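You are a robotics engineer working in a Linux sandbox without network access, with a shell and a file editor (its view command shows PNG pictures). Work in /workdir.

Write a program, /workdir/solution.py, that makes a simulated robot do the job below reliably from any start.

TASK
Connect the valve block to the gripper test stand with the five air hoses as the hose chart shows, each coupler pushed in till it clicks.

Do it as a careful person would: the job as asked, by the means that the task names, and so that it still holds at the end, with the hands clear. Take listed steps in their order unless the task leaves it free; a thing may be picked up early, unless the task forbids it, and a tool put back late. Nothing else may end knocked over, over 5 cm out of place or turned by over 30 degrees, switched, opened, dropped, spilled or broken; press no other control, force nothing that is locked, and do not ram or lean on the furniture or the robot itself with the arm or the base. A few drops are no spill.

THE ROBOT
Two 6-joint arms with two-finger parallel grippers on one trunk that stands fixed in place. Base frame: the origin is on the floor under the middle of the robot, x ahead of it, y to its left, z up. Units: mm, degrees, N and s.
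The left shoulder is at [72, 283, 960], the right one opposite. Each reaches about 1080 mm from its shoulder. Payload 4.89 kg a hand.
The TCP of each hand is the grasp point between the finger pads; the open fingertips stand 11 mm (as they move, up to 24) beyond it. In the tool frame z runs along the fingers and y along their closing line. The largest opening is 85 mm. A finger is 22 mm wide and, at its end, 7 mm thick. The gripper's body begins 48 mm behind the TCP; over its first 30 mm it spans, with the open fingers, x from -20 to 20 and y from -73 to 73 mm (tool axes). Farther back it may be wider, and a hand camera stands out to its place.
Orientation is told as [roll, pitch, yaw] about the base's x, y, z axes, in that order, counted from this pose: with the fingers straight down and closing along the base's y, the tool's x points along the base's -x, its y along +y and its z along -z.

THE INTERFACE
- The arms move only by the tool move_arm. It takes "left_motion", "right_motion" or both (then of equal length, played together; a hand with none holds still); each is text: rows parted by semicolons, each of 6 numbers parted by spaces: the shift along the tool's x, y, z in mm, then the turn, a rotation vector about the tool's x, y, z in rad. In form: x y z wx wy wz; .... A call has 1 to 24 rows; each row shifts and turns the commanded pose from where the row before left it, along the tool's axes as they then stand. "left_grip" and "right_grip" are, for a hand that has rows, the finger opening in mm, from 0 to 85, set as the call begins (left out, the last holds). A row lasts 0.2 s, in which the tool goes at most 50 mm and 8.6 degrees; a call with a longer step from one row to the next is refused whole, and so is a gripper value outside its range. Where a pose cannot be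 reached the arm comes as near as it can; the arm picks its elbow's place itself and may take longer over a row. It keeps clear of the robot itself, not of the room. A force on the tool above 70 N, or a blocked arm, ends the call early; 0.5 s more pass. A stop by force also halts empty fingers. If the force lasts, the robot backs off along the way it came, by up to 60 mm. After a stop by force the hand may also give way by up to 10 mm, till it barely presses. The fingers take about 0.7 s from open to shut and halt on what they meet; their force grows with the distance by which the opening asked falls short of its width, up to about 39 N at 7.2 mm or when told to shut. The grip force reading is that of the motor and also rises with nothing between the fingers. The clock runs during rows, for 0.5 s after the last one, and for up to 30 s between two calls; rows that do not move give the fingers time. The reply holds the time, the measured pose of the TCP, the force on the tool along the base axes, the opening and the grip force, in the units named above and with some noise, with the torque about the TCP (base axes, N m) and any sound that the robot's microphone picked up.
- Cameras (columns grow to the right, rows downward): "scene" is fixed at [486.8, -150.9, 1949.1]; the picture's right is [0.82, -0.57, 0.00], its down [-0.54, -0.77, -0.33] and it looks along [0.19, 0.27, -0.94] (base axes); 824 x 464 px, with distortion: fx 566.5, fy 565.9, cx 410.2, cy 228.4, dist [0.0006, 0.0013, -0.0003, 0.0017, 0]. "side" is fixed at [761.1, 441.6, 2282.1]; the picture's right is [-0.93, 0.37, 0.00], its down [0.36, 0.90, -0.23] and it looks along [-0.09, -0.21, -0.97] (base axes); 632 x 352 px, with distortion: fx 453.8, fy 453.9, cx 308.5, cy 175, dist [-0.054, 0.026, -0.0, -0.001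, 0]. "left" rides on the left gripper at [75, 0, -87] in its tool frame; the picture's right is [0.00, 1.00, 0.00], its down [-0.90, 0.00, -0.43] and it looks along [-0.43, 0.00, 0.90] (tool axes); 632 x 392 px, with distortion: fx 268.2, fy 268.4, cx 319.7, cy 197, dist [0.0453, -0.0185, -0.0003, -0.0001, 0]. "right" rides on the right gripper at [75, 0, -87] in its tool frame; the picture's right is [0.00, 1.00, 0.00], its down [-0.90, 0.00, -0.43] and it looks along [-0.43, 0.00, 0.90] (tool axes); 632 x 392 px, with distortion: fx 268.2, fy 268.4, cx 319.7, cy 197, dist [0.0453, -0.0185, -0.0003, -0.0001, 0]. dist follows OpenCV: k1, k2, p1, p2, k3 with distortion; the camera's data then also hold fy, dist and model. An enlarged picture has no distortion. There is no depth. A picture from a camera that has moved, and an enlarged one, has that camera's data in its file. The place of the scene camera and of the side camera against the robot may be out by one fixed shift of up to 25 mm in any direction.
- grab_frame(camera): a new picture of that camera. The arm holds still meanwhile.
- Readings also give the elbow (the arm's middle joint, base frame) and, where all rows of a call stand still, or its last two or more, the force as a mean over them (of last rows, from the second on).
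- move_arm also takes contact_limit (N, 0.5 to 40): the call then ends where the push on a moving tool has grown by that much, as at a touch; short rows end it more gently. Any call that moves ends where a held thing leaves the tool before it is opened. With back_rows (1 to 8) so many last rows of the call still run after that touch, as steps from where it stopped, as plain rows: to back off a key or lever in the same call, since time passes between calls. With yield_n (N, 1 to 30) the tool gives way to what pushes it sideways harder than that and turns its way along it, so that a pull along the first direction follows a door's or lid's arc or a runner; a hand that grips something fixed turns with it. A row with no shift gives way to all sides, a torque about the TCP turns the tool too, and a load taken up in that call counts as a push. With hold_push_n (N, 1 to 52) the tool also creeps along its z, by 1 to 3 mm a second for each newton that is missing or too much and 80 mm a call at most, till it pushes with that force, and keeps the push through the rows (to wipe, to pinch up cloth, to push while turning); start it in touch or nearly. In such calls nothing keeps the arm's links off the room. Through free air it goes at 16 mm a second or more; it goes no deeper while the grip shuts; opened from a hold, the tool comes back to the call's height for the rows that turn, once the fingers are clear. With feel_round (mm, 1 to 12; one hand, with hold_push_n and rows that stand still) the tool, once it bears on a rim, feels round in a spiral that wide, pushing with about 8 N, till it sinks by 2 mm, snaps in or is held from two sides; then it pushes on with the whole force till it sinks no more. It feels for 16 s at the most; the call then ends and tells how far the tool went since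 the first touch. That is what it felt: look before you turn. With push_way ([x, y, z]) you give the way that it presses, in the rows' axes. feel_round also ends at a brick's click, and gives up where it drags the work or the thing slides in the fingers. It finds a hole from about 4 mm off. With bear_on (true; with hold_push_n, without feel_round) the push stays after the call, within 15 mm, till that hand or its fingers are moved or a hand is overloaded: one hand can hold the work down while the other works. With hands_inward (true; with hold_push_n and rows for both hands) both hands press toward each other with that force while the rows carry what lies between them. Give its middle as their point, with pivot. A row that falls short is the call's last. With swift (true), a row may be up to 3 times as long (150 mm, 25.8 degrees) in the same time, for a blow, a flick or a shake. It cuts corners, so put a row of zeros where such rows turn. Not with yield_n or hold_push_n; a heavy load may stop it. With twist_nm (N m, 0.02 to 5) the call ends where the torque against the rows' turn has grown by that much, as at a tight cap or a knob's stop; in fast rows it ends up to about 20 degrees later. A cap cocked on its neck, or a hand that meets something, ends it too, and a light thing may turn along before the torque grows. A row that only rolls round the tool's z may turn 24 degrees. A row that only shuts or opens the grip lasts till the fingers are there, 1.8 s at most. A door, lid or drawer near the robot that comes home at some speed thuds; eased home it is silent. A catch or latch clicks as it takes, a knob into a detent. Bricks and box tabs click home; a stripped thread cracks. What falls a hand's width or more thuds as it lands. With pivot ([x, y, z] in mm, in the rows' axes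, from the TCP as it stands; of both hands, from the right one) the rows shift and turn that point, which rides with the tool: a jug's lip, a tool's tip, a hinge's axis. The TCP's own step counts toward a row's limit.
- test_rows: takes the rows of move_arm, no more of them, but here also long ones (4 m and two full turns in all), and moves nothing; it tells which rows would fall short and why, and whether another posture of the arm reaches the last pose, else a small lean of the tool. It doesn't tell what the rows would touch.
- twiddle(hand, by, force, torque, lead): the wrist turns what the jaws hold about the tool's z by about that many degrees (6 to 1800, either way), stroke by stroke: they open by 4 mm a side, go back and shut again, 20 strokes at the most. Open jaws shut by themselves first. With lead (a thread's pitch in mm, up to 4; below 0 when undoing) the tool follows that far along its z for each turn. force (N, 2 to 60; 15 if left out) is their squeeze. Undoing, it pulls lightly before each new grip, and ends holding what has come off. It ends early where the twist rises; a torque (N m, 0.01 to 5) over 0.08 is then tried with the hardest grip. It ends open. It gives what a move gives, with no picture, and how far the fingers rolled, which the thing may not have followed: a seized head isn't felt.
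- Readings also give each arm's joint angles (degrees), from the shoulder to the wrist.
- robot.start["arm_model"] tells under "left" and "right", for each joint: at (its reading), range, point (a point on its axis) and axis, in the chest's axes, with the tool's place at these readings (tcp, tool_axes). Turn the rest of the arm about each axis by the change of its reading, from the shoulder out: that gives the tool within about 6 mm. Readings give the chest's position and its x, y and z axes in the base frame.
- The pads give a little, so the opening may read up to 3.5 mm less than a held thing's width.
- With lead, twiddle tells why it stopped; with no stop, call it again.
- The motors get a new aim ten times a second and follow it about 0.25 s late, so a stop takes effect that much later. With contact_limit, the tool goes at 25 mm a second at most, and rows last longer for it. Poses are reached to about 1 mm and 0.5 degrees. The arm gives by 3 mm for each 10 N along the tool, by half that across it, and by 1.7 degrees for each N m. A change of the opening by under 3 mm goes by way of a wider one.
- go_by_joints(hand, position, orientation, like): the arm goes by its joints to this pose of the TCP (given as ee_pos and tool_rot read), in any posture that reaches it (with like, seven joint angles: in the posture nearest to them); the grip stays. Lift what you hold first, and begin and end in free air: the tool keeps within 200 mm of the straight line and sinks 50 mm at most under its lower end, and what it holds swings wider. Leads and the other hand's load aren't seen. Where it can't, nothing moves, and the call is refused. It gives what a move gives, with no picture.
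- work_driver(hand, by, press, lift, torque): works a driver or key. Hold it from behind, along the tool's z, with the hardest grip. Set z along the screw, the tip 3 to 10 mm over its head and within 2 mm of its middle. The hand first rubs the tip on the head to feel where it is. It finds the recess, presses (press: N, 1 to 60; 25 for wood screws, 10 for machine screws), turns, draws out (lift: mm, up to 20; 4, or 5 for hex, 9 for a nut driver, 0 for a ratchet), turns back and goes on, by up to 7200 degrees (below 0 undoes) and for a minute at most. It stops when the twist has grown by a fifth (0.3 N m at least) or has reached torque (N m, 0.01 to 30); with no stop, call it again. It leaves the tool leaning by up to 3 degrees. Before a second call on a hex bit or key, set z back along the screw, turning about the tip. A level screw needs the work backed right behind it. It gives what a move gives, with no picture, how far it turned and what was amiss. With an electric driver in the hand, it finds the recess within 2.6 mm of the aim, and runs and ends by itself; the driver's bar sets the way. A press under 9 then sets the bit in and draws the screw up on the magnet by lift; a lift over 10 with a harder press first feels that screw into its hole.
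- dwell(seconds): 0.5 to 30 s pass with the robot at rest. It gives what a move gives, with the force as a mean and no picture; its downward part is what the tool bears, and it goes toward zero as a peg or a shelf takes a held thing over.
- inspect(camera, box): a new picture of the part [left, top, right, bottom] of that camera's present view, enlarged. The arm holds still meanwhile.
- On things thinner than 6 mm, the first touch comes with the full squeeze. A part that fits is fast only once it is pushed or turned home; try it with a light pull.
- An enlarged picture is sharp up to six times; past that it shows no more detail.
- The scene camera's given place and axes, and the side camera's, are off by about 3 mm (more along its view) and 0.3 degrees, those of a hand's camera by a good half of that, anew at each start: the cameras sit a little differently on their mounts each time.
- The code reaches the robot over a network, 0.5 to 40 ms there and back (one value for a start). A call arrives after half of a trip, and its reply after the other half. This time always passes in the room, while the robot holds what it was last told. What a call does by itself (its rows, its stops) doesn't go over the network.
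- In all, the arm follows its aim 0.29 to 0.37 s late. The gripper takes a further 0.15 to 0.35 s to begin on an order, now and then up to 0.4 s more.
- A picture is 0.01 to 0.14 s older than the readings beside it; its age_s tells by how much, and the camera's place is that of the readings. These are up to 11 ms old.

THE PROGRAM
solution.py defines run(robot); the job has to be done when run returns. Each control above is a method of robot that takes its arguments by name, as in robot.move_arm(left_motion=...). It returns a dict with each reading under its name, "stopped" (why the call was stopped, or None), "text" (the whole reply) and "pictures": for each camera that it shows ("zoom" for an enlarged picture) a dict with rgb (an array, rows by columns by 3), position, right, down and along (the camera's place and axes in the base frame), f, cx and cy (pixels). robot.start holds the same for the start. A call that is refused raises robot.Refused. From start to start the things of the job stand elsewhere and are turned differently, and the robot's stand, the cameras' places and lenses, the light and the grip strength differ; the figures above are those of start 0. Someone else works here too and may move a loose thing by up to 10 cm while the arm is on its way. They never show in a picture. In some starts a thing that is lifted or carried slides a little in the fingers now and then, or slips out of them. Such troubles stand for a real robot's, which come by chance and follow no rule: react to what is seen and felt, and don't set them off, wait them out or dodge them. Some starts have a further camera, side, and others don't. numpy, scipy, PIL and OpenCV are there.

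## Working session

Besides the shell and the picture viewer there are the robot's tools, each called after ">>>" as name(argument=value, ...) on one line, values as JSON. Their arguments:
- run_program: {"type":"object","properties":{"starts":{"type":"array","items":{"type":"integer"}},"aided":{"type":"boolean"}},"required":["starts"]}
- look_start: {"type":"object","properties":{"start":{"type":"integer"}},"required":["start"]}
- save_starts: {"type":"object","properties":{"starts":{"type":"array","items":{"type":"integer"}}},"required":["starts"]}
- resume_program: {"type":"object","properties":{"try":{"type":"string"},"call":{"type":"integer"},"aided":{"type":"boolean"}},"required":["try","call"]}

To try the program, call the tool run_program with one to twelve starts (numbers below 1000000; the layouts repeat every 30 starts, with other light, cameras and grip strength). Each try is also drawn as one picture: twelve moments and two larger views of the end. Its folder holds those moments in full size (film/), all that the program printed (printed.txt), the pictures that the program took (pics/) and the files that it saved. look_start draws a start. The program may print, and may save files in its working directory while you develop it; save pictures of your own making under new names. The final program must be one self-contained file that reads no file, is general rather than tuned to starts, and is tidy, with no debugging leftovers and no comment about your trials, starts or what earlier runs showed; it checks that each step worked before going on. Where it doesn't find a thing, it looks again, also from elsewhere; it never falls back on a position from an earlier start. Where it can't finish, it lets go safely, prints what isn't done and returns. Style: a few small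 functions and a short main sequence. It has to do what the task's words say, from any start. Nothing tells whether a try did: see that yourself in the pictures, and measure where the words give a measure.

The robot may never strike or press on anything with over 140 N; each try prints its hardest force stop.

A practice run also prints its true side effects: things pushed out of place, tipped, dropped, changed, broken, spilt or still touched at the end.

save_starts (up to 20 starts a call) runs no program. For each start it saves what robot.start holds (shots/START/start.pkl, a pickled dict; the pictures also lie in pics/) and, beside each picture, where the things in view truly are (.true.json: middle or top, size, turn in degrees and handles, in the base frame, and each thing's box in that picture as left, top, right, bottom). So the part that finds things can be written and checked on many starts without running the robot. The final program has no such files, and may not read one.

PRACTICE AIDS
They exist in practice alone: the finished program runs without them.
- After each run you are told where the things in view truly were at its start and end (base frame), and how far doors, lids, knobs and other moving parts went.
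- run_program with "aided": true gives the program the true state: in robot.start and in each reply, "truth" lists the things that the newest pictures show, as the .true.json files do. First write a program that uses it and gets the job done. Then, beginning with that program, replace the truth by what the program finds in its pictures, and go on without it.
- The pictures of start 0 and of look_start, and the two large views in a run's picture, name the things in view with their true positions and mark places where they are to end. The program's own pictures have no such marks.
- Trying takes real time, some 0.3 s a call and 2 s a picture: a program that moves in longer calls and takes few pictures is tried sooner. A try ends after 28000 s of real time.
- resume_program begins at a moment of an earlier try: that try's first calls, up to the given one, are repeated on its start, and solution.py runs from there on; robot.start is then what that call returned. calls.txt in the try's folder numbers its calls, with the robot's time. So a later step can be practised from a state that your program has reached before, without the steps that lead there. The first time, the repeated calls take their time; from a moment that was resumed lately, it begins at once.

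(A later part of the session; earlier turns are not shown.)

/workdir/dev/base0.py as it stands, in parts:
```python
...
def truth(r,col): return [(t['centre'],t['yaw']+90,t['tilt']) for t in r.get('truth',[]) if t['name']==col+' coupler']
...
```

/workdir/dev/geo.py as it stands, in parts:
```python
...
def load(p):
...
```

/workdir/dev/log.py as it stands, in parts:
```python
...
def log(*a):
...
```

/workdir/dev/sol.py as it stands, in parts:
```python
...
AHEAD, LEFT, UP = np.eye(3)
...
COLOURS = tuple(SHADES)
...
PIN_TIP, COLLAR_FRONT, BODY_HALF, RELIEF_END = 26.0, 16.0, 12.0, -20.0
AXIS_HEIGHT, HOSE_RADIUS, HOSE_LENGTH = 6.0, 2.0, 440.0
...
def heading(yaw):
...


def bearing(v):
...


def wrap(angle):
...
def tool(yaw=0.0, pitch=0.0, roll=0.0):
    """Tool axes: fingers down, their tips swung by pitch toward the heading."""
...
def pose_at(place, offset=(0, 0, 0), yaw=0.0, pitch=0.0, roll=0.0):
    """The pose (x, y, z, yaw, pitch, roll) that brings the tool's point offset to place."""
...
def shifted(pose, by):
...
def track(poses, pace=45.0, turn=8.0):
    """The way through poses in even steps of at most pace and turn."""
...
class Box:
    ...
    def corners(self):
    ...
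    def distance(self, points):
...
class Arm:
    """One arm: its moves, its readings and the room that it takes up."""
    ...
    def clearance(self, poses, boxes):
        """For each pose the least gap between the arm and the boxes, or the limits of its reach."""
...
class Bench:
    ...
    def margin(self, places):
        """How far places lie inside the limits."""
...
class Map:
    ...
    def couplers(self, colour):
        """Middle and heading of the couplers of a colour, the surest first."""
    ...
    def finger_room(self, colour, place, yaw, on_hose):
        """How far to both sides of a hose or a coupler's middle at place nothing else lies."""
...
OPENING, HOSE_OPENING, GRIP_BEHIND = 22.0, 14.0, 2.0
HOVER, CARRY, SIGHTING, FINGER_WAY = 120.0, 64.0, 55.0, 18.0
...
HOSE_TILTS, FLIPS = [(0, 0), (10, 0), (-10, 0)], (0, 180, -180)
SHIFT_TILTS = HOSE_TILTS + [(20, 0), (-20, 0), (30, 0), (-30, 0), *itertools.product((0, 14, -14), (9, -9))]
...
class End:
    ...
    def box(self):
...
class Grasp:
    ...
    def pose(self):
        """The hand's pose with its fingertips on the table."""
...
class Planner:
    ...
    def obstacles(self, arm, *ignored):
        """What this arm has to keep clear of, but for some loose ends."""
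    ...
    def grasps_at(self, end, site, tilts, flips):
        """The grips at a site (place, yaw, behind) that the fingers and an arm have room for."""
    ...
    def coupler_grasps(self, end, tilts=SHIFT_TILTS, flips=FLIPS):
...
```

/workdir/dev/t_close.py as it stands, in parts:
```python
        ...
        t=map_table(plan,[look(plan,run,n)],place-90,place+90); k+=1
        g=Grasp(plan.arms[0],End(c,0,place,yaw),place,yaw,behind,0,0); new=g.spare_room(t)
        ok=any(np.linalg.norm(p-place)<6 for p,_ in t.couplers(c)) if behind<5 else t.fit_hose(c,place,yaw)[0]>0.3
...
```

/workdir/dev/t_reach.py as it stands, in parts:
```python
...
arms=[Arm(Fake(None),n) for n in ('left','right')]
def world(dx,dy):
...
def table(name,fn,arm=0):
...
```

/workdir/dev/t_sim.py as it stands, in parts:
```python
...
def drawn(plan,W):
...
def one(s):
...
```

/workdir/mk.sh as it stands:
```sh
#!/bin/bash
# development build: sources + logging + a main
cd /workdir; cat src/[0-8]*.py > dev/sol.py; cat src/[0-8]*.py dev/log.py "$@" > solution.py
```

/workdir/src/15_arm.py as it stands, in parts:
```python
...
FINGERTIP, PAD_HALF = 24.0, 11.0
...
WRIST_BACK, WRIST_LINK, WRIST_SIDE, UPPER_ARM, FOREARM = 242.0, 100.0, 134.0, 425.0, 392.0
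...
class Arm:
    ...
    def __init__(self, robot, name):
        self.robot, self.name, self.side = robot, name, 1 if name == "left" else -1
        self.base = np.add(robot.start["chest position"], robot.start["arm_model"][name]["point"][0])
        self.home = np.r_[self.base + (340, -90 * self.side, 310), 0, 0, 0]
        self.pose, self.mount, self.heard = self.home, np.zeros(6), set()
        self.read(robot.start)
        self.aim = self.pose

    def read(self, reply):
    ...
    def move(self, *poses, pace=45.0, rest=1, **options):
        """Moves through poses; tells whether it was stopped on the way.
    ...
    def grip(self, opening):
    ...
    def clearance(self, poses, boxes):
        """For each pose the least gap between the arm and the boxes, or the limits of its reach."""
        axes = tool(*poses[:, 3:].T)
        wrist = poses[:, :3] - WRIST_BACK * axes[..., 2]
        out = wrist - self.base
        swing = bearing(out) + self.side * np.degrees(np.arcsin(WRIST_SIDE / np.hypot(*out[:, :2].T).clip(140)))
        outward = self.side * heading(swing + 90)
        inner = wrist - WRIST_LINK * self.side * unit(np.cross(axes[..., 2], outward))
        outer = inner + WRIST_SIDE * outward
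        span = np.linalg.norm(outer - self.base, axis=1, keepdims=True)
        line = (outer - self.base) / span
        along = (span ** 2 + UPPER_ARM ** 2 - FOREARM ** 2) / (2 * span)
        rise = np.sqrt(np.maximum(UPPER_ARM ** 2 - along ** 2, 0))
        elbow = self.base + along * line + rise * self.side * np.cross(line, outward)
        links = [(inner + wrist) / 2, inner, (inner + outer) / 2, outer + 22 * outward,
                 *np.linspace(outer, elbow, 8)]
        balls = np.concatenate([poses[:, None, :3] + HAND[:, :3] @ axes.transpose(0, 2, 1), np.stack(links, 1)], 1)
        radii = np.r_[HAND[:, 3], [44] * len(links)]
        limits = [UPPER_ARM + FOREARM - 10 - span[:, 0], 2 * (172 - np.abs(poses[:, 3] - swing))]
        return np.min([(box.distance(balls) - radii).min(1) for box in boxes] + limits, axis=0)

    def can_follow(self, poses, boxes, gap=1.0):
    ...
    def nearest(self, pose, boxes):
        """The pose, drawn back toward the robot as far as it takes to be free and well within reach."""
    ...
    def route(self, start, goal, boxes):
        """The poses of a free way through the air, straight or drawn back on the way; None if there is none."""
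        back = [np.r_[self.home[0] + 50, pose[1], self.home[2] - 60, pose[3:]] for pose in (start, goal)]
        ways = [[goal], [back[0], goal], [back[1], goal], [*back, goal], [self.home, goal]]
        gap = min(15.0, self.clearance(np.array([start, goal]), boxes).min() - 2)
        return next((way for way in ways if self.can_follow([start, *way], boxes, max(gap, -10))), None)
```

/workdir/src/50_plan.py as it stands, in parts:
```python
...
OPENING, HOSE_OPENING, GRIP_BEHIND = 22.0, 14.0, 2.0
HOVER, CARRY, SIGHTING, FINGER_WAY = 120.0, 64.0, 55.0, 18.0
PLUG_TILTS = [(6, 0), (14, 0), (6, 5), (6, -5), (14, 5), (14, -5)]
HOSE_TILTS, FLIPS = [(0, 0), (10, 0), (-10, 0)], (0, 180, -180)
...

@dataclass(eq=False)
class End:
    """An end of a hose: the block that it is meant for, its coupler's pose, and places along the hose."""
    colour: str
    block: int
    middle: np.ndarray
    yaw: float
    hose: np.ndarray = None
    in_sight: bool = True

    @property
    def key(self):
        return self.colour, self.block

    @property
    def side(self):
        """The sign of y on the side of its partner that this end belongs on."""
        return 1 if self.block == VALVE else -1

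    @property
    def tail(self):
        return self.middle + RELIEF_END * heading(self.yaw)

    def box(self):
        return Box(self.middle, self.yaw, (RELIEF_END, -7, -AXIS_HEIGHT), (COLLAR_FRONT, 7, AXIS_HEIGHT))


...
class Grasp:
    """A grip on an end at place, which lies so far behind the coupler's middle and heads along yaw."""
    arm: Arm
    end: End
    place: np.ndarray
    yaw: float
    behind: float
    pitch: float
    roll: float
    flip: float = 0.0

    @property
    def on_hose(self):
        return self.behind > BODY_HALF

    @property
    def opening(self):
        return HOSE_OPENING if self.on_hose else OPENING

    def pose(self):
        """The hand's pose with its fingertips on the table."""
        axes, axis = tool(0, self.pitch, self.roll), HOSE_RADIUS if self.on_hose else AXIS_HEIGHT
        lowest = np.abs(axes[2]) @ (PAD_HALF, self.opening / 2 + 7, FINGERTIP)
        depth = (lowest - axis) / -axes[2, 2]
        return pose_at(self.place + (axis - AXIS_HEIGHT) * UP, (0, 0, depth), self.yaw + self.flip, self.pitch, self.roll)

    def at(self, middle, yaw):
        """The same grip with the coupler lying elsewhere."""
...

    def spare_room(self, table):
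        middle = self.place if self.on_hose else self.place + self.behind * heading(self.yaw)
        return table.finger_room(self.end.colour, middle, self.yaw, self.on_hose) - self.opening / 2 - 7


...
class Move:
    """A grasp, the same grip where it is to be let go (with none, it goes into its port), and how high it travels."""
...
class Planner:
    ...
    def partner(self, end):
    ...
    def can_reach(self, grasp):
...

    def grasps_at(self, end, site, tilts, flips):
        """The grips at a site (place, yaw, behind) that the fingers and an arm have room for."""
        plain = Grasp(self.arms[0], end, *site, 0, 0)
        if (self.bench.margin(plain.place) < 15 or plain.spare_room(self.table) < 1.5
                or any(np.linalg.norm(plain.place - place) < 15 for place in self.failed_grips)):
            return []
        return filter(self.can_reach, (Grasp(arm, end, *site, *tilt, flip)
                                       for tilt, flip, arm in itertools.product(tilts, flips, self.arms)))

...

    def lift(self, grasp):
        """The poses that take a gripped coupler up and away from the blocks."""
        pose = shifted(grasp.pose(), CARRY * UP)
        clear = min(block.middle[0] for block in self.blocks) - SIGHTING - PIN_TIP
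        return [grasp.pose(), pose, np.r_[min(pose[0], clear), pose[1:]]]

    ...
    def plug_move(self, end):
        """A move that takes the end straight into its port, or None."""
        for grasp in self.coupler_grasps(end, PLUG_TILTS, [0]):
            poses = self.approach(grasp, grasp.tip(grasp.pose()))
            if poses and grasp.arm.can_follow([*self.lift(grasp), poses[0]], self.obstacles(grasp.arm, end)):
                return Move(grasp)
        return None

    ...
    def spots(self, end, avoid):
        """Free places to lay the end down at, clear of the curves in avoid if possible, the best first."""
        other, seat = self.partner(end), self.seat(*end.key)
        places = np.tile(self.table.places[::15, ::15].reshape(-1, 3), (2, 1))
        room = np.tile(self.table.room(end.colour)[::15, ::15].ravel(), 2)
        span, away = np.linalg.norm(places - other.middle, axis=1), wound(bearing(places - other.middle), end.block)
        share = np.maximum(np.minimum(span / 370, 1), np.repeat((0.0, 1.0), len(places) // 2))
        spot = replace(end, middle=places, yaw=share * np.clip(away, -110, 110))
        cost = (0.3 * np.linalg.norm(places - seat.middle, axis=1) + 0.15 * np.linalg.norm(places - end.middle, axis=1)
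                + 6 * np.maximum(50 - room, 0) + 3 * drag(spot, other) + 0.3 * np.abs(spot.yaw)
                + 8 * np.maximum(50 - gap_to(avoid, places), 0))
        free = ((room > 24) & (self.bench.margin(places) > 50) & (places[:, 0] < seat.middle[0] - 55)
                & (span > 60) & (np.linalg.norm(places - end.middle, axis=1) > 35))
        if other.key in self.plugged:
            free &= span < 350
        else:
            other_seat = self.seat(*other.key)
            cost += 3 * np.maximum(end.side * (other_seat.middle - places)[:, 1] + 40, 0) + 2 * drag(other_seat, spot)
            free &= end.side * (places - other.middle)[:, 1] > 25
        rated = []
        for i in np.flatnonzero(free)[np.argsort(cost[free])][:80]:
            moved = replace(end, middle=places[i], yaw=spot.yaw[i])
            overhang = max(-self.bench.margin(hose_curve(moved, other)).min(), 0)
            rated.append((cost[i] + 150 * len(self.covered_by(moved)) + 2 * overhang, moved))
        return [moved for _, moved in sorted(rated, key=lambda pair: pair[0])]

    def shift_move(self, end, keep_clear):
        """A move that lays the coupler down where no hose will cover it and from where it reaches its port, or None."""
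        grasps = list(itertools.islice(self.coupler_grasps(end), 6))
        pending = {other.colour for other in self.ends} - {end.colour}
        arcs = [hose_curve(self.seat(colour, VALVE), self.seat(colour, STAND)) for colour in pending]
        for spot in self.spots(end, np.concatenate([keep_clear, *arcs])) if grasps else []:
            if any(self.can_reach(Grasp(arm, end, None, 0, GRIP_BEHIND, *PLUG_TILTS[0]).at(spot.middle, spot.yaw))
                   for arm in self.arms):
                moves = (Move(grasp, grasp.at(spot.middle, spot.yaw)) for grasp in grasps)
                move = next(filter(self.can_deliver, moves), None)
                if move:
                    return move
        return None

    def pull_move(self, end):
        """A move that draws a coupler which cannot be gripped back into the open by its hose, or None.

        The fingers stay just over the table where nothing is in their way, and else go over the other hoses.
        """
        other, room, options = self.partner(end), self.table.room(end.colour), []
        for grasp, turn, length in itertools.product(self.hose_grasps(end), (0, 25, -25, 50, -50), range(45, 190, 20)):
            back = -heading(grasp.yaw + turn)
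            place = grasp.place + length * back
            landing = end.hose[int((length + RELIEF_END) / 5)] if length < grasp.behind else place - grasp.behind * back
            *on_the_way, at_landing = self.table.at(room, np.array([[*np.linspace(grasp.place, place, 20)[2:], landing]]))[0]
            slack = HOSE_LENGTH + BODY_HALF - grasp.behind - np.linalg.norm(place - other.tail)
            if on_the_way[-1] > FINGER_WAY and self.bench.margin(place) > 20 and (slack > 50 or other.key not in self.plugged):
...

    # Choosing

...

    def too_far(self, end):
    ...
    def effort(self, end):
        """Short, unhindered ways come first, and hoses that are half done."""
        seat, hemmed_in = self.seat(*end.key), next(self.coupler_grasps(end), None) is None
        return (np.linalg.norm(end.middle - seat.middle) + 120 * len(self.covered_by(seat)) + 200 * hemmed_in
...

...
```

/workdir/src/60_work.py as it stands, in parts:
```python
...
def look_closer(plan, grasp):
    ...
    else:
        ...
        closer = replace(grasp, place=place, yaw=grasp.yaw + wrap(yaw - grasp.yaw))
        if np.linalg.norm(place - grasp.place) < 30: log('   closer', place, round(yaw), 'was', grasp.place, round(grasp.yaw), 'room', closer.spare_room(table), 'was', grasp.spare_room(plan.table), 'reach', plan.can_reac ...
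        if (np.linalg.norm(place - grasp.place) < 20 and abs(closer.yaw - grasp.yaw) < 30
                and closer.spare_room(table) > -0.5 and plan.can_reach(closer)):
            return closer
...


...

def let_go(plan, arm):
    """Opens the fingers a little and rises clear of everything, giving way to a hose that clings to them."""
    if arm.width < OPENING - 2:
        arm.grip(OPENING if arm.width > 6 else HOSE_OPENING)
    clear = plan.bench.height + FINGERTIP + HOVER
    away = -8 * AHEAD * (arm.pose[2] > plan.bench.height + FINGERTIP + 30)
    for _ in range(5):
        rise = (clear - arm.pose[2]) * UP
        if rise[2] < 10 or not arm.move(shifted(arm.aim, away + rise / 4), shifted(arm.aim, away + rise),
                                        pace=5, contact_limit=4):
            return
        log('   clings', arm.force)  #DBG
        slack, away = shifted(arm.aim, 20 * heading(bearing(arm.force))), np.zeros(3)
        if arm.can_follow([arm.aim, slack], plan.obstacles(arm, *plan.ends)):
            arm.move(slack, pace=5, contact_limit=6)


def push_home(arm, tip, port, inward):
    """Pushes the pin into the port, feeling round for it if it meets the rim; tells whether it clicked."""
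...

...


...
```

```bash
cd /workdir && python - <<'EOF'
import pickle,sys
sys.path.insert(0,'dev'); import truth
F=pickle.load(open('dev/faces.pk','rb'))
import numpy as np
# layouts whose blocks were not logged: guess from the couplers
X={s:np.mean([t[1][:2] for t in truth.couplers(s)],0) for s in range(30)}
for s in range(30):
    if s not in F: F[s]=F[min([k for k in F if k not in (12,14,18,21,22,23)],key=lambda k:np.linalg.norm(X[k]-X[s]))]; print(s,F[s],X[s].round())
pickle.dump(F,open('dev/faces.pk','wb'))
EOF
cat > dev/t_x.py <<'EOF'
import sys; sys.path.insert(0,'dev')
import t_sim
from t_sim import *
t_sim.FACES=pickle.load(open('dev/faces.pk','rb'))
R0=Arm.route
def route(self,start,goal,boxes):
    w=R0(self,start,goal,boxes)
    if w is None:
        back = [np.r_[self.home[0] + 50, pose[1], self.home[2] - 60, pose[3:]] for pose in (start, goal)]
        ways = [[goal], [back[0], goal], [back[1], goal], [*back, goal], [self.home, goal]]
        print(self.name,start,goal,self.clearance(np.array([start,goal]),boxes))
        for way in ways:
            T=track([start,*way],pace=15); c=self.clearance(T,boxes); i=c.argmin(); print('   ',round(c.min()),T[i],[k for k,b in enumerate(boxes) if self.clearance(T[i:i+1],[b])[0]<c.min()+.01][:2])
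    return w
Arm.route=route
for s in (3,5,16): print(one(s))
EOF
python dev/t_x.py
```

```text
12 (100, 0) [780.  76.]
14 (100, 0) [762.  81.]
18 (100, 100) [699. 151.]
21 (50, 0) [686.  54.]
22 (100, 0) [749.  84.]
23 (100, 0) [753. 107.]
left [ 819.8  -97.4 1002.5   -0.5    6.    -7. ] [ 662.5   60.3 1224.6    0.    -5.     0. ] [-10.5  11.3]
    -10 [ 819.8  -97.4 1002.5   -0.5    6.    -7. ] [0, 1]
    -10 [ 819.8  -97.4 1002.5   -0.5    6.    -7. ] [0, 1]
    -10 [ 819.8  -97.4 1002.5   -0.5    6.    -7. ] [0, 1]
    -10 [ 819.8  -97.4 1002.5   -0.5    6.    -7. ] [0, 1]
    -10 [ 819.8  -97.4 1002.5   -0.5    6.    -7. ] [0, 1]
3 (100, 0) PPsPPPPssPP STOP the left hand has no free way yellow1:-166,-122,-64 green0:-182,402,28 green1:-148,338,28
left [ 820.  -136.6 1002.5   -0.5    6.   -14. ] [ 837.1  210.6 1023.     0.     0.     0. ] [-13.8  26.3]
    -14 [ 820.  -136.6 1002.5   -0.5    6.   -14. ] [0, 1]
    -14 [ 820.  -136.6 1002.5   -0.5    6.   -14. ] [0, 1]
    -14 [ 820.  -136.6 1002.5   -0.5    6.   -14. ] [0, 1]
    -14 [ 820.  -136.6 1002.5   -0.5    6.   -14. ] [0, 1]
    -14 [ 820.  -136.6 1002.5   -0.5    6.   -14. ] [0, 1]
5 (100, 0) PsPPsPPPsPPsPP STOP the left hand has no free way green1:-76,73,-97
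left [ 768.  -141.1 1001.9   -0.5    6.     0. ] [ 642.5   60.3 1233.6    0.    -5.     0. ] [-13.6  18.7]
    -14 [ 768.  -141.1 1001.9   -0.5    6.     0. ] [0, 1]
    -14 [ 768.  -141.1 1001.9   -0.5    6.     0. ] [0, 1]
    -14 [ 768.  -141.1 1001.9   -0.5    6.     0. ] [0, 1]
    -14 [ 768.  -141.1 1001.9   -0.5    6.     0. ] [0, 1]
    -14 [ 768.  -141.1 1001.9   -0.5    6.     0. ] [0, 1]
16 (50, 0) PPsPsPPPsPP STOP the left hand has no free way yellow0:-53,-247,5 yellow1:-46,-319,5 green1:-151,-107,-79
```

```bash
cd /workdir && python - <<'EOF'
def sub(s,a,b):
    assert s.count(a)==1,(s.count(a),a); return s.replace(a,b)
p='src/15_arm.py'; s=open(p).read()
s=sub(s,'''        limits = [UPPER_ARM + FOREARM - 10 - span[:, 0], 2 * (172 - np.abs(poses[:, 3] - swing))]
        return np.min([(box.distance(balls) - radii).min(1) for box in boxes] + limits, axis=0)
''','''        spare = np.minimum(UPPER_ARM + FOREARM - 10 - span[:, 0], 2 * (172 - np.abs(poses[:, 3] - swing)))
        return np.min([(box.distance(balls) - radii).min(1) for box in boxes] + [spare.clip(-5)], axis=0)
''')
open(p,'w').write(s)
p='src/60_work.py'; s=open(p).read()
a=s.index('def let_go'); b=s.index('def push_home')
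s=s[:a]+'''def let_go(plan, arm):
    """Opens the fingers a little and rises clear of everything, giving way to a hose that clings to them."""
    if arm.width < OPENING - 2:
        arm.grip(OPENING if arm.width > 6 else HOSE_OPENING)
    boxes, lowest = plan.obstacles(arm, *plan.ends), plan.bench.height + FINGERTIP
    away = -8 * AHEAD * (arm.pose[2] > lowest + 30)
    for _ in range(5):
        rise = (lowest + HOVER - arm.pose[2]) * UP
        way = shifted(arm.aim, away + 0.4 * rise), arm.nearest(shifted(arm.aim, away + rise), boxes)
        if rise[2] < 20 or not arm.move(*way, pace=5, contact_limit=4):
            return
        log('   clings', arm.force)  #DBG
        slack, away = shifted(arm.aim, 20 * heading(bearing(arm.force))), np.zeros(3)
        if arm.can_follow([arm.aim, slack], boxes):
            arm.move(slack, pace=5, contact_limit=6)


'''+s[b:]
open(p,'w').write(s)
EOF
./mk.sh; sed -i 's/^for s in (3,5,16).*/for s in map(int,sys.argv[1:]): print(one(s),flush=True)/' dev/t_x.py;  (python dev/t_x.py $(seq 0 14) > /tmp/a.txt 2>&1 &  python dev/t_x.py $(seq 15 29) > /tmp/b.txt 2>&1; wait); cat /tmp/a.txt /tmp/b.txt | cut -c1-200
```

```text
0 (100, 0) PPsPssPPPhsPP___ STOP no way was found to get at the remaining ends yellow0:15,-233,23 yellow1:43,-299,23
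1 (100, 50) PPPsPPPshhshhPhhPssPP ok
2 (50, 50) PPPsPPPsPPsPP ok
3 (100, 0) PPsPPPPssPPsPP ok
left [ 661.9   60.3 1224.5    0.    -5.     0. ] [ 662.5 -283.3 1004.8    8.    30.     0. ] [11.8 13.6]
    6 [ 662.4 -258.8 1020.5    7.4   27.5    0. ] [11]
    -4 [ 635.  -239.  1031.3    7.    25.5    0. ] [11]
    -112 [ 450.  -283.3 1210.1    8.    30.     0. ] [11]
    -112 [ 450.  -283.3 1210.1    8.    30.     0. ] [11]
    -2 [ 640.6 -232.2 1026.9    7.3   27.5    0. ] [11]
left [ 662.8   60.9 1224.8    0.    -5.     0. ] [ 662.5 -283.3 1004.8    8.    30.     0. ] [11.1 13.6]
    6 [ 662.5 -258.7 1020.6    7.4   27.5    0. ] [11]
    -4 [ 635.  -238.9 1031.3    7.    25.5    0. ] [11]
    -112 [ 450.  -283.3 1210.1    8.    30.     0. ] [11]
    -112 [ 450.  -283.3 1210.1    8.    30.     0. ] [11]
    -2 [ 640.6 -232.2 1026.9    7.3   27.5    0. ] [11]
4 (100, 0) PsPs'PP'PhPs[the left hand has no free way]ss[the left hand has no free way]sPPsPP ok
5 (100, 0) PsPPsPPPsPPsPP ok
6 (50, 50) PPPsPPPshhsPsPsPP ok
7 (100, 100) PPPsPPPsPPsPP ok
8 (100, 0) PPsPPPhPssPPhsPP ok
9 (100, 0) PhPsPPPPss'PPsshshPP ok
10 (50, 0) PPsPPPhPsPPhssPP ok
11 (100, 100) PPsPPPPsPPsPP ok
12 (100, 0) PsPPsPPPPPshsPP ok
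13 (100, 50) PsPsPPPhhPs'sPPssPP ok
14 (100, 0) Ps'PP'sPhhPhhPsPPssPP ok
15 (100, 0) PPhPPsPPssPP___ STOP no way was found to get at the remaining ends yellow0:39,-244,-10 yellow1:26,-314,-10
16 (50, 0) PPsPsPPPsPPshhhh'h'h'sPP ok
17 (0, 0) PsPPPPPsPPsPP ok
18 (100, 100) PPPPsPPsPPshPP ok
19 (0, 100) PPsPPPPssPPssPP ok
20 (100, 0) PPPPhPhhPshsPhhhPsPP ok
21 (50, 0) PPsPPPPsshPPsPP ok
22 (100, 0) PPhs'PPPPshshhPhPsPP ok
23 (100, 0) PPPPPPs'sPPsPP ok
24 (100, 0) PPPsPPPsPPhssPP ok
25 (100, 50) PPPsPPPssPP___ STOP no way was found to get at the remaining ends yellow0:-21,-196,20 yellow1:4,-264,20
26 (100, 0) sPPsPsPPPs'sPPsPP ok
27 (100, 0) PhPsPssPPPPPPP ok
28 (100, 100) sPsPPPPPPsPPP ok
29 (0, 100) PPhPPPPsPPsPP ok
```

```bash
cd /workdir && cat > dev/t_y.py <<'EOF'
import sys; sys.path.insert(0,'dev')
import t_sim
from t_sim import *
F=pickle.load(open('dev/faces.pk','rb'))
ims=[]
for s in map(int,sys.argv[1:]):
    T=truth.couplers(s); plan=world(*F[s])
    for i,(c,j) in enumerate(zip(("red","blue","yellow","green","black"),(1,0,3,4,2))): plan.ports[c,0],plan.ports[c,1]=i,j
    W={}
    for c in COLOURS:
        for k,t in enumerate(sorted([t for t in T if t[0]==c],key=lambda t:-t[1][1])): W[c,k]=(np.r_[t[1][:2],plan.bench.height+6],t[2])
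    plan.plugged={k for k in W if k[0]!='yellow'}; drawn(plan,W)
    print(s,F[s],'lamp',plan.bench.right)
    for e in plan.ends:
        print(' ',e.key,e.middle,'coupler:',[(g.arm.name[0],g.pitch,g.roll,g.flip) for g in plan.coupler_grasps(e)][:6])
        tilts=SHIFT_TILTS+[(p,r) for p in (0,20,-20,35,-35) for r in (18,-18)]+[(40,0),(-40,0)]
        print('     wide:',[(g.arm.name[0],g.pitch,g.roll,g.flip) for g in plan.coupler_grasps(e,tilts)][:8])
        for i in range(4,50,6):
            h=e.hose; site=h[i], e.yaw + wrap(bearing(h[i - 2] - h[i + 2]) - e.yaw), 5.0 * i - RELIEF_END
            print('    ',site[2],h[i][:2],round(site[1]),[(g.arm.name[0],g.pitch,g.roll,g.flip) for g in plan.grasps_at(e,site,tilts,FLIPS)][:7])
EOF
python dev/t_y.py 0 15 25 | cut -c1-220
```

```text
0 (100, 0) lamp -376.6992645765247
  ('yellow', 0) [ 862.2 -233.2  864.6] coupler: []
     wide: []
     40.0 [ 825.5 -248.9] 24 []
     70.0 [ 798.2 -261.3] 25 [('r', -20, -18, 0)]
     100.0 [ 771.2 -274.4] 27 []
     130.0 [ 744.6 -288.3] 29 [('r', 35, 18, -180), ('r', -35, -18, 0)]
     160.0 [ 718.7 -303.5] 32 [('r', 35, 18, -180), ('r', -35, -18, 0)]
     190.0 [ 693.9 -320.3] 37 []
     220.0 [ 672.1 -340.8] 56 []
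     250.0 [ 680.7 -361.2] 170 []
  ('yellow', 1) [ 890.2 -299.2  864.6] coupler: []
     wide: []
     40.0 [ 853.3 -314.7] 22 []
     70.0 [ 825.4 -325.7] 21 []
     100.0 [ 797.3 -336. ] 19 []
     130.0 [ 768.8 -345.5] 17 []
     160.0 [ 739.9 -353.6] 14 []
     190.0 [ 710.6 -359.8] 9 []
     220.0 [ 680.7 -361.2] -10 []
     250.0 [ 672.1 -340.8] -124 []
15 (100, 0) lamp -376.6992645765247
  ('yellow', 0) [ 886.  -244.5  864.6] coupler: []
     wide: []
     40.0 [ 846.6 -237.7] -9 []
     70.0 [ 817.  -233.2] -8 [('r', 20, -18, 0), ('r', -20, 18, 180), ('l', 35, -18, 0), ('r', 35, -18, 0), ('r', -35, 18, 180), ('l', -35, 18, -180), ('l', 40, 0, 0)]
     100.0 [ 787.2 -229.4] -6 [('l', 30, 0, 0), ('l', -30, 0, -180), ('r', 0, 18, 180), ('r', 0, -18, 0), ('l', 20, -18, 0), ('r', 20, -18, 0), ('r', -20, 18, 180)]
     130.0 [ 757.3 -226.6] -4 [('l', 30, 0, 0), ('l', -30, 0, -180), ('r', 0, 18, 180), ('r', 0, -18, 0), ('r', 20, 18, 180), ('l', 20, -18, 0), ('r', 20, -18, 0)]
     160.0 [ 727.4 -225.2] -1 [('l', 20, 0, 0), ('l', -20, 0, -180), ('l', 30, 0, 0), ('l', -30, 0, -180), ('l', 14, -9, 0), ('l', -14, 9, -180), ('r', 0, 18, 180)]
     190.0 [ 697.4 -225.7] 4 [('l', 20, 0, 0), ('l', -20, 0, -180), ('l', 30, 0, 0), ('l', -30, 0, -180), ('l', 14, -9, 0), ('l', -14, 9, -180), ('l', 0, 18, -180)]
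     220.0 [ 667.9 -230.9] 22 []
     250.0 [ 663.7 -252.6] 137 []
  ('yellow', 1) [ 873.  -314.5  864.6] coupler: []
     wide: []
     40.0 [ 828.9 -306.5] -11 []
     70.0 [ 799.5 -300.4] -12 [('l', 35, -18, 0), ('l', -35, 18, -180)]
     100.0 [ 770.3 -293.6] -14 [('l', 35, -18, 0), ('l', -35, 18, -180), ('l', 40, 0, 0), ('l', -40, 0, -180)]
     130.0 [ 741.4 -285.9] -16 [('l', 30, 0, 0), ('l', -30, 0, -180), ('l', 20, -18, 0), ('l', -20, 18, -180), ('l', 35, -18, 0), ('l', -35, 18, -180), ('l', 40, 0, 0)]
     160.0 [ 712.8 -276.8] -19 [('l', 30, 0, 0), ('l', -30, 0, -180), ('l', 20, -18, 0), ('l', -20, 18, -180), ('l', 35, 18, 0), ('l', 35, -18, 0), ('l', -35, 18, -180)]
     190.0 [ 685.  -265.5] -26 [('l', 20, 0, 0), ('l', -20, 0, -180), ('l', 30, 0, 0), ('l', -30, 0, -180), ('l', 14, -9, 0), ('l', -14, 9, -180), ('l', 20, -18, 0)]
     220.0 [ 660.1 -249.1] -55 []
     250.0 [ 672.7 -229.4] -164 [('l', 20, 0, 180), ('l', -20, 0, 0), ('l', 30, 0, 180), ('l', -30, 0, 0), ('l', 0, 9, 0), ('l', 0, -9, 180), ('l', 14, -9, 180)]
25 (100, 50) lamp -326.6992645765247
  ('yellow', 0) [ 826.2 -196.   864.6] coupler: []
     wide: [('l', 20, -18, 0), ('l', -20, 18, -180), ('l', 35, -18, 0), ('l', -35, 18, -180)]
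     40.0 [ 788.6 -209.8] 21 [('l', 20, -18, 0), ('l', -20, 18, -180), ('r', -20, -18, 0), ('l', 35, -18, 0), ('l', -35, 18, -180)]
     70.0 [ 760.7 -220.8] 22 [('l', 20, -18, 0), ('l', -20, 18, -180), ('l', 35, -18, 0), ('l', -35, 18, -180)]
     100.0 [ 733.1 -232.5] 24 [('l', 0, 18, -180), ('l', 0, -18, 0), ('l', 20, -18, 0), ('l', -20, 18, -180), ('l', 35, -18, 0), ('l', -35, 18, -180)]
     130.0 [ 705.8 -245. ] 26 [('l', 14, -9, 0), ('l', -14, 9, -180), ('l', 0, 18, -180), ('l', 0, -18, 0), ('l', 20, -18, 0), ('l', -20, 18, -180), ('l', 35, -18, 0)]
     160.0 [ 679.2 -258.8] 29 [('l', 14, -9, 0), ('l', -14, 9, -180), ('l', 0, 18, -180), ('l', 0, -18, 0), ('l', 20, 18, -180), ('l', 20, -18, 0), ('l', -20, 18, -180)]
     190.0 [ 653.6 -274.4] 34 [('l', 0, 18, -180), ('l', 0, -18, 0), ('l', 20, 18, -180), ('l', -20, -18, 0), ('l', 35, 18, -180), ('l', -35, -18, 0)]
     220.0 [ 630.8 -293.8] 53 []
     250.0 [ 638.4 -314.8] 166 []
  ('yellow', 1) [ 851.2 -264.   864.6] coupler: []
     wide: []
     40.0 [ 813.2 -277.7] 19 []
     70.0 [ 784.8 -287.2] 18 []
     100.0 [ 756.1 -296. ] 16 []
     130.0 [ 727.2 -303.9] 14 []
     160.0 [ 697.9 -310.5] 11 []
     190.0 [ 668.3 -315. ] 6 []
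     220.0 [ 638.4 -314.8] -14 []
     250.0 [ 630.8 -293.8] -127 []
```

```bash
cd /workdir && python - <<'EOF'
import json,glob
seen=set()
for f in sorted(glob.glob('/workdir/shots/*/pics/*.true.json')):
    d=json.load(open(f)); d=d if isinstance(d,list) else d.get('things',d)
    for t in d:
        if 'coupler' not in t['name'] and 'air hose' not in t['name']:
            k=(t['name'],tuple(round(v) for v in t['centre']),str(t.get('size')))
            if k not in seen and len(seen)<8: seen.add(k); print(f.split('/')[3],k,t.get('yaw'))
EOF
python - <<'EOF'
def sub(s,a,b):
    assert s.count(a)==1,(s.count(a),a); return s.replace(a,b)
p='/workdir/src/15_arm.py'; s=open(p).read()
s=sub(s,'self.base + (340, -90 * self.side, 310)','self.base + (290, -90 * self.side, 320)')
s=sub(s,'''        back = [np.r_[self.home[0] + 50, pose[1], self.home[2] - 60, pose[3:]] for pose in (start, goal)]''','''        back = [np.r_[self.home[0] + 100, pose[1], self.home[2] - 70, pose[3:]] for pose in (start, goal)]''')
s=sub(s,'''        gap = min(15.0, self.clearance(np.array([start, goal]), boxes).min() - 2)
        return next((way for way in ways if self.can_follow([start, *way], boxes, max(gap, -10))), None)
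''','''        most = max(self.clearance(np.array([start, goal]), boxes).min() - 2, -10)
        return next((way for gap in (15, 4) for way in ways if self.can_follow([start, *way], boxes, min(gap, most))), None)
''')
open(p,'w').write(s)

p='/workdir/src/50_plan.py'; s=open(p).read()
a=s.index('PLUG_TILTS ='); b=s.index('@dataclass(eq=False)')
s=s[:a]+'''# How the hand may stand to what it grips: pitch, roll and skew, the handiest first.
PLUG_STANCES = [(pitch, roll, 0) for roll in (0, 5, -5) for pitch in (6, 14)]
UPRIGHT_STANCES = [(pitch, 0, flip) for pitch in (0, 10, -10, 20, 30) for flip in (0, 180, -180)]
SHIFT_STANCES = UPRIGHT_STANCES + list(itertools.product((0, 14, -14), (9, -9), (0, 180, -180)))
HOSE_STANCES = UPRIGHT_STANCES + [(pitch, 0, flip + skew) for pitch in (20, 30, 40) for skew in (25, -25, 45, -45)
                                  for flip in (0, 180, -180)]


'''+s[b:]
s=sub(s,'''    pitch: float
    roll: float
    flip: float = 0.0
''','''    pitch: float = 0.0
    roll: float = 0.0
    skew: float = 0.0
''')
s=sub(s,'''        return HOSE_OPENING if self.on_hose else OPENING
''','''        return HOSE_OPENING if self.on_hose and self.skew % 180 == 0 else OPENING
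''')
s=sub(s,'''        """The hand's pose with its fingertips on the table."""
        axes, axis = tool(0, self.pitch, self.roll), HOSE_RADIUS if self.on_hose else AXIS_HEIGHT
        lowest = np.abs(axes[2]) @ (PAD_HALF, self.opening / 2 + 7, FINGERTIP)
        depth = (lowest - axis) / -axes[2, 2]
        return pose_at(self.place + (axis - AXIS_HEIGHT) * UP, (0, 0, depth), self.yaw + self.flip, self.pitch, self.roll)
''','''        """The hand's pose with its fingertips on the table; a hose is gripped with their lowest corners."""
        upward = tool(0, self.pitch, self.roll)[2]
        height, corner = (HOSE_RADIUS, (PAD_HALF - 2) * np.sign(self.pitch)) if self.on_hose else (AXIS_HEIGHT, 0)
        lowest = np.abs(upward) @ (PAD_HALF, self.opening / 2 + 7, FINGERTIP)
        offset = (corner, 0, (height - lowest - upward[0] * corner) / upward[2])
        return pose_at(self.place + (height - AXIS_HEIGHT) * UP, offset, self.yaw + self.skew, self.pitch, self.roll)
''')
a=s.index('    def grasps_at(self'); b=s.index('    def lift(self')
s=s[:a]+'''    def within_reach(self, end, middles, yaws):
        """For each of these ways that the coupler might lie, whether an arm could get at it."""
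        poses = np.c_[middles + (FINGERTIP - AXIS_HEIGHT) * UP, yaws, np.tile(PLUG_STANCES[0][:2], (len(yaws), 1))]
        gaps = [[arm.clearance(shifted(poses, height * UP), self.obstacles(arm, end)) for height in (0, HOVER)]
                for arm in self.arms]
        return np.min(gaps, axis=1).max(0) > 5

    def grasps_at(self, end, site, stances):
        """The grips at a site (place, yaw, behind) that the fingers and an arm have room for."""
        if self.bench.margin(site[0]) > 15 and all(np.linalg.norm(site[0] - place) > 15 for place in self.failed_grips):
            room = Grasp(self.arms[0], end, *site).finger_room(self.table)
            for stance, arm in itertools.product(stances, self.arms):
                grasp = Grasp(arm, end, *site, *stance)
                if room > grasp.room_needed + 1.5 and self.can_reach(grasp):
                    yield grasp

    def coupler_grasps(self, end, stances):
        if end.in_sight:
            yield from self.grasps_at(end, (end.middle - GRIP_BEHIND * heading(end.yaw), end.yaw, GRIP_BEHIND), stances)

    def hose_grasps(self, end):
        hose = end.hose
        for i in range(4, min(len(hose) - 3, 50), 2):
            site = hose[i], end.yaw + wrap(bearing(hose[i - 2] - hose[i + 2]) - end.yaw), 5.0 * i - RELIEF_END
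            yield from itertools.islice(self.grasps_at(end, site, HOSE_STANCES), 3)

'''+s[b:]
s=sub(s,'''    def spare_room(self, table):
        middle = self.place if self.on_hose else self.place + self.behind * heading(self.yaw)
        return table.finger_room(self.end.colour, middle, self.yaw, self.on_hose) - self.opening / 2 - 7
''','''    def finger_room(self, table):
        middle = self.place if self.on_hose else self.place + self.behind * heading(self.yaw)
        return table.finger_room(self.end.colour, middle, self.yaw, self.on_hose)
''')
s=sub(s,'''    def pose(self):
        """The hand's''','''    @property
    def room_needed(self):
        return self.opening / 2 + 7 + PAD_HALF * abs(np.sin(np.radians(self.skew)))

    def pose(self):
        """The hand's''')
s=sub(s,'self.coupler_grasps(end, PLUG_TILTS, [0])','self.coupler_grasps(end, PLUG_STANCES)')
s=sub(s,'itertools.islice(self.coupler_grasps(end), 6)','itertools.islice(self.coupler_grasps(end, SHIFT_STANCES), 6)')
s=sub(s,'next(self.coupler_grasps(end), None)','next(self.coupler_grasps(end, SHIFT_STANCES), None)')
s=sub(s,'''        rated = []
        for i in np.flatnonzero(free)[np.argsort(cost[free])][:80]:''','''        free[free] = self.within_reach(end, places[free], spot.yaw[free])
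        rated = []
        for i in np.flatnonzero(free)[np.argsort(cost[free])][:80]:''')
s=sub(s,'''        for spot in self.spots(end, np.concatenate([keep_clear, *arcs])) if grasps else []:
            if any(self.can_reach(Grasp(arm, end, None, 0, GRIP_BEHIND, *PLUG_TILTS[0]).at(spot.middle, spot.yaw))
                   for arm in self.arms):
                moves = (Move(grasp, grasp.at(spot.middle, spot.yaw)) for grasp in grasps)
                move = next(filter(self.can_deliver, moves), None)
                if move:
                    return move
        return None
''','''        spots = self.spots(end, np.concatenate([keep_clear, *arcs])) if grasps else []
        moves = (Move(grasp, grasp.at(spot.middle, spot.yaw)) for spot in spots for grasp in grasps)
        return next(filter(self.can_deliver, moves), None)
''')
a=s.index('    def pull_move'); b=s.index('    # Choosing')
s=s[:a]+'''    def pulls(self, end):
        """Ways to draw the end back by its hose: the cost, the move, and the coupler's middle and heading after it.

        The fingers stay just over the table where nothing is in their way, and else go over the other hoses.
        """
        other, room = self.partner(end), self.table.room(end.colour)
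        for grasp, turn, length in itertools.product(self.hose_grasps(end), range(-75, 76, 25), range(45, 260, 25)):
            yaw = grasp.yaw + turn
            place, drawn = grasp.place - length * heading(yaw), int((length + RELIEF_END) / 5)
            middle, heads = place + grasp.behind * heading(yaw), yaw
            if length < grasp.behind:
                middle, heads = end.hose[drawn], bearing(end.hose[drawn - 2] - end.hose[drawn + 2])
            *on_the_way, at_last = self.table.at(room, np.array([[*np.linspace(grasp.place, place, 20)[2:], middle]]))[0]
            slack = HOSE_LENGTH + BODY_HALF - grasp.behind - np.linalg.norm(place - other.tail)
            if on_the_way[-1] > FINGER_WAY and self.bench.margin(place) > 20 and (slack > 50 or other.key not in self.plugged):
                low = min(on_the_way) > FINGER_WAY
                cost = (0.3 * grasp.behind + 0.2 * (length + abs(turn)) + abs(grasp.pitch) - 4 * min(at_last, 34)
                        - 0.5 * min(slack, 0) - 50 * low)
                yield cost, Move(grasp, replace(grasp, place=place, yaw=yaw), 8 if low else 50), middle, heads

    def pull_move(self, end):
        """A move that draws a coupler which cannot be gripped into the open by its hose, or None."""
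        options = list(self.pulls(end))
        if not options:
            return None
        costs, moves, middles, yaws = zip(*options)
        costs = costs - 120 * self.within_reach(end, np.array(middles), yaws)
        return next(filter(self.can_deliver, (moves[i] for i in np.argsort(costs))), None)

'''+s[b:]
open(p,'w').write(s)
p='/workdir/src/60_work.py'; s=open(p).read()
s=sub(s,"'room', closer.spare_room(table), 'was', grasp.spare_room(plan.table)","'room', closer.finger_room(table) - grasp.room_needed, 'was', grasp.finger_room(plan.table) - grasp.room_needed")
s=sub(s,"closer.spare_room(table) > -0.5","closer.finger_room(table) >= closer.room_needed")
s=s.replace('g.flip','g.skew')
open(p,'w').write(s)
EOF
sed -i 's/new=g.spare_room(t)/new=g.finger_room(t)-g.room_needed/' dev/t_close.py
./mk.sh; (python dev/t_sim.py 0 4 6 9 13 14 1 > /tmp/a.txt 2>&1 &  python dev/t_sim.py 15 16 20 22 25 26 > /tmp/b.txt 2>&1; wait); cat /tmp/a.txt /tmp/b.txt | cut -c1-200
```

```text
1000 ('beige lamp supply', (690, -480, 1015), '[200.0, 280.0, 311.0]') -90.0
18 ('beige lamp supply', (690, -430, 1015), '[200.0, 280.0, 311.0]') -90.0
22 ('beige lamp supply', (740, -480, 1015), '[200.0, 280.0, 311.0]') -90.0
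0 (100, 0) PPsPssPPPhsPhhPhsPP ok 31
4 (100, 0) PsPs'PP'PhPssPPsPP ok 15
6 (50, 50) PPPsPPPshPPsPP ok 19
9 (100, 0) Ph'PsPPPPss'PPsshPP ok 21
13 (100, 50) PsPsPPPhhPs'sPPssPP ok 19
14 (100, 0) PsPPsPhhhPhhPsPPssPP ok 25
1 (100, 50) PPPsPPPshPhPssPP ok 16
15 (100, 0) PPhPPsPPssPPhsP___ STOP no way was found to get at the remaining ends yellow1:10,-118,-48 28
16 (50, 0) PPsPsPPPsPPshPP ok 20
20 (100, 0) PPPPh'PhhPshPPsPP ok 19
22 (100, 0) PPh's'PPPPshPhhhhhhsPsPP ok 29
25 (100, 50) PPPsPPPssPPhsPhP ok 22
26 (100, 0) sPPsPsPPPs'sPPsPP ok 14
```

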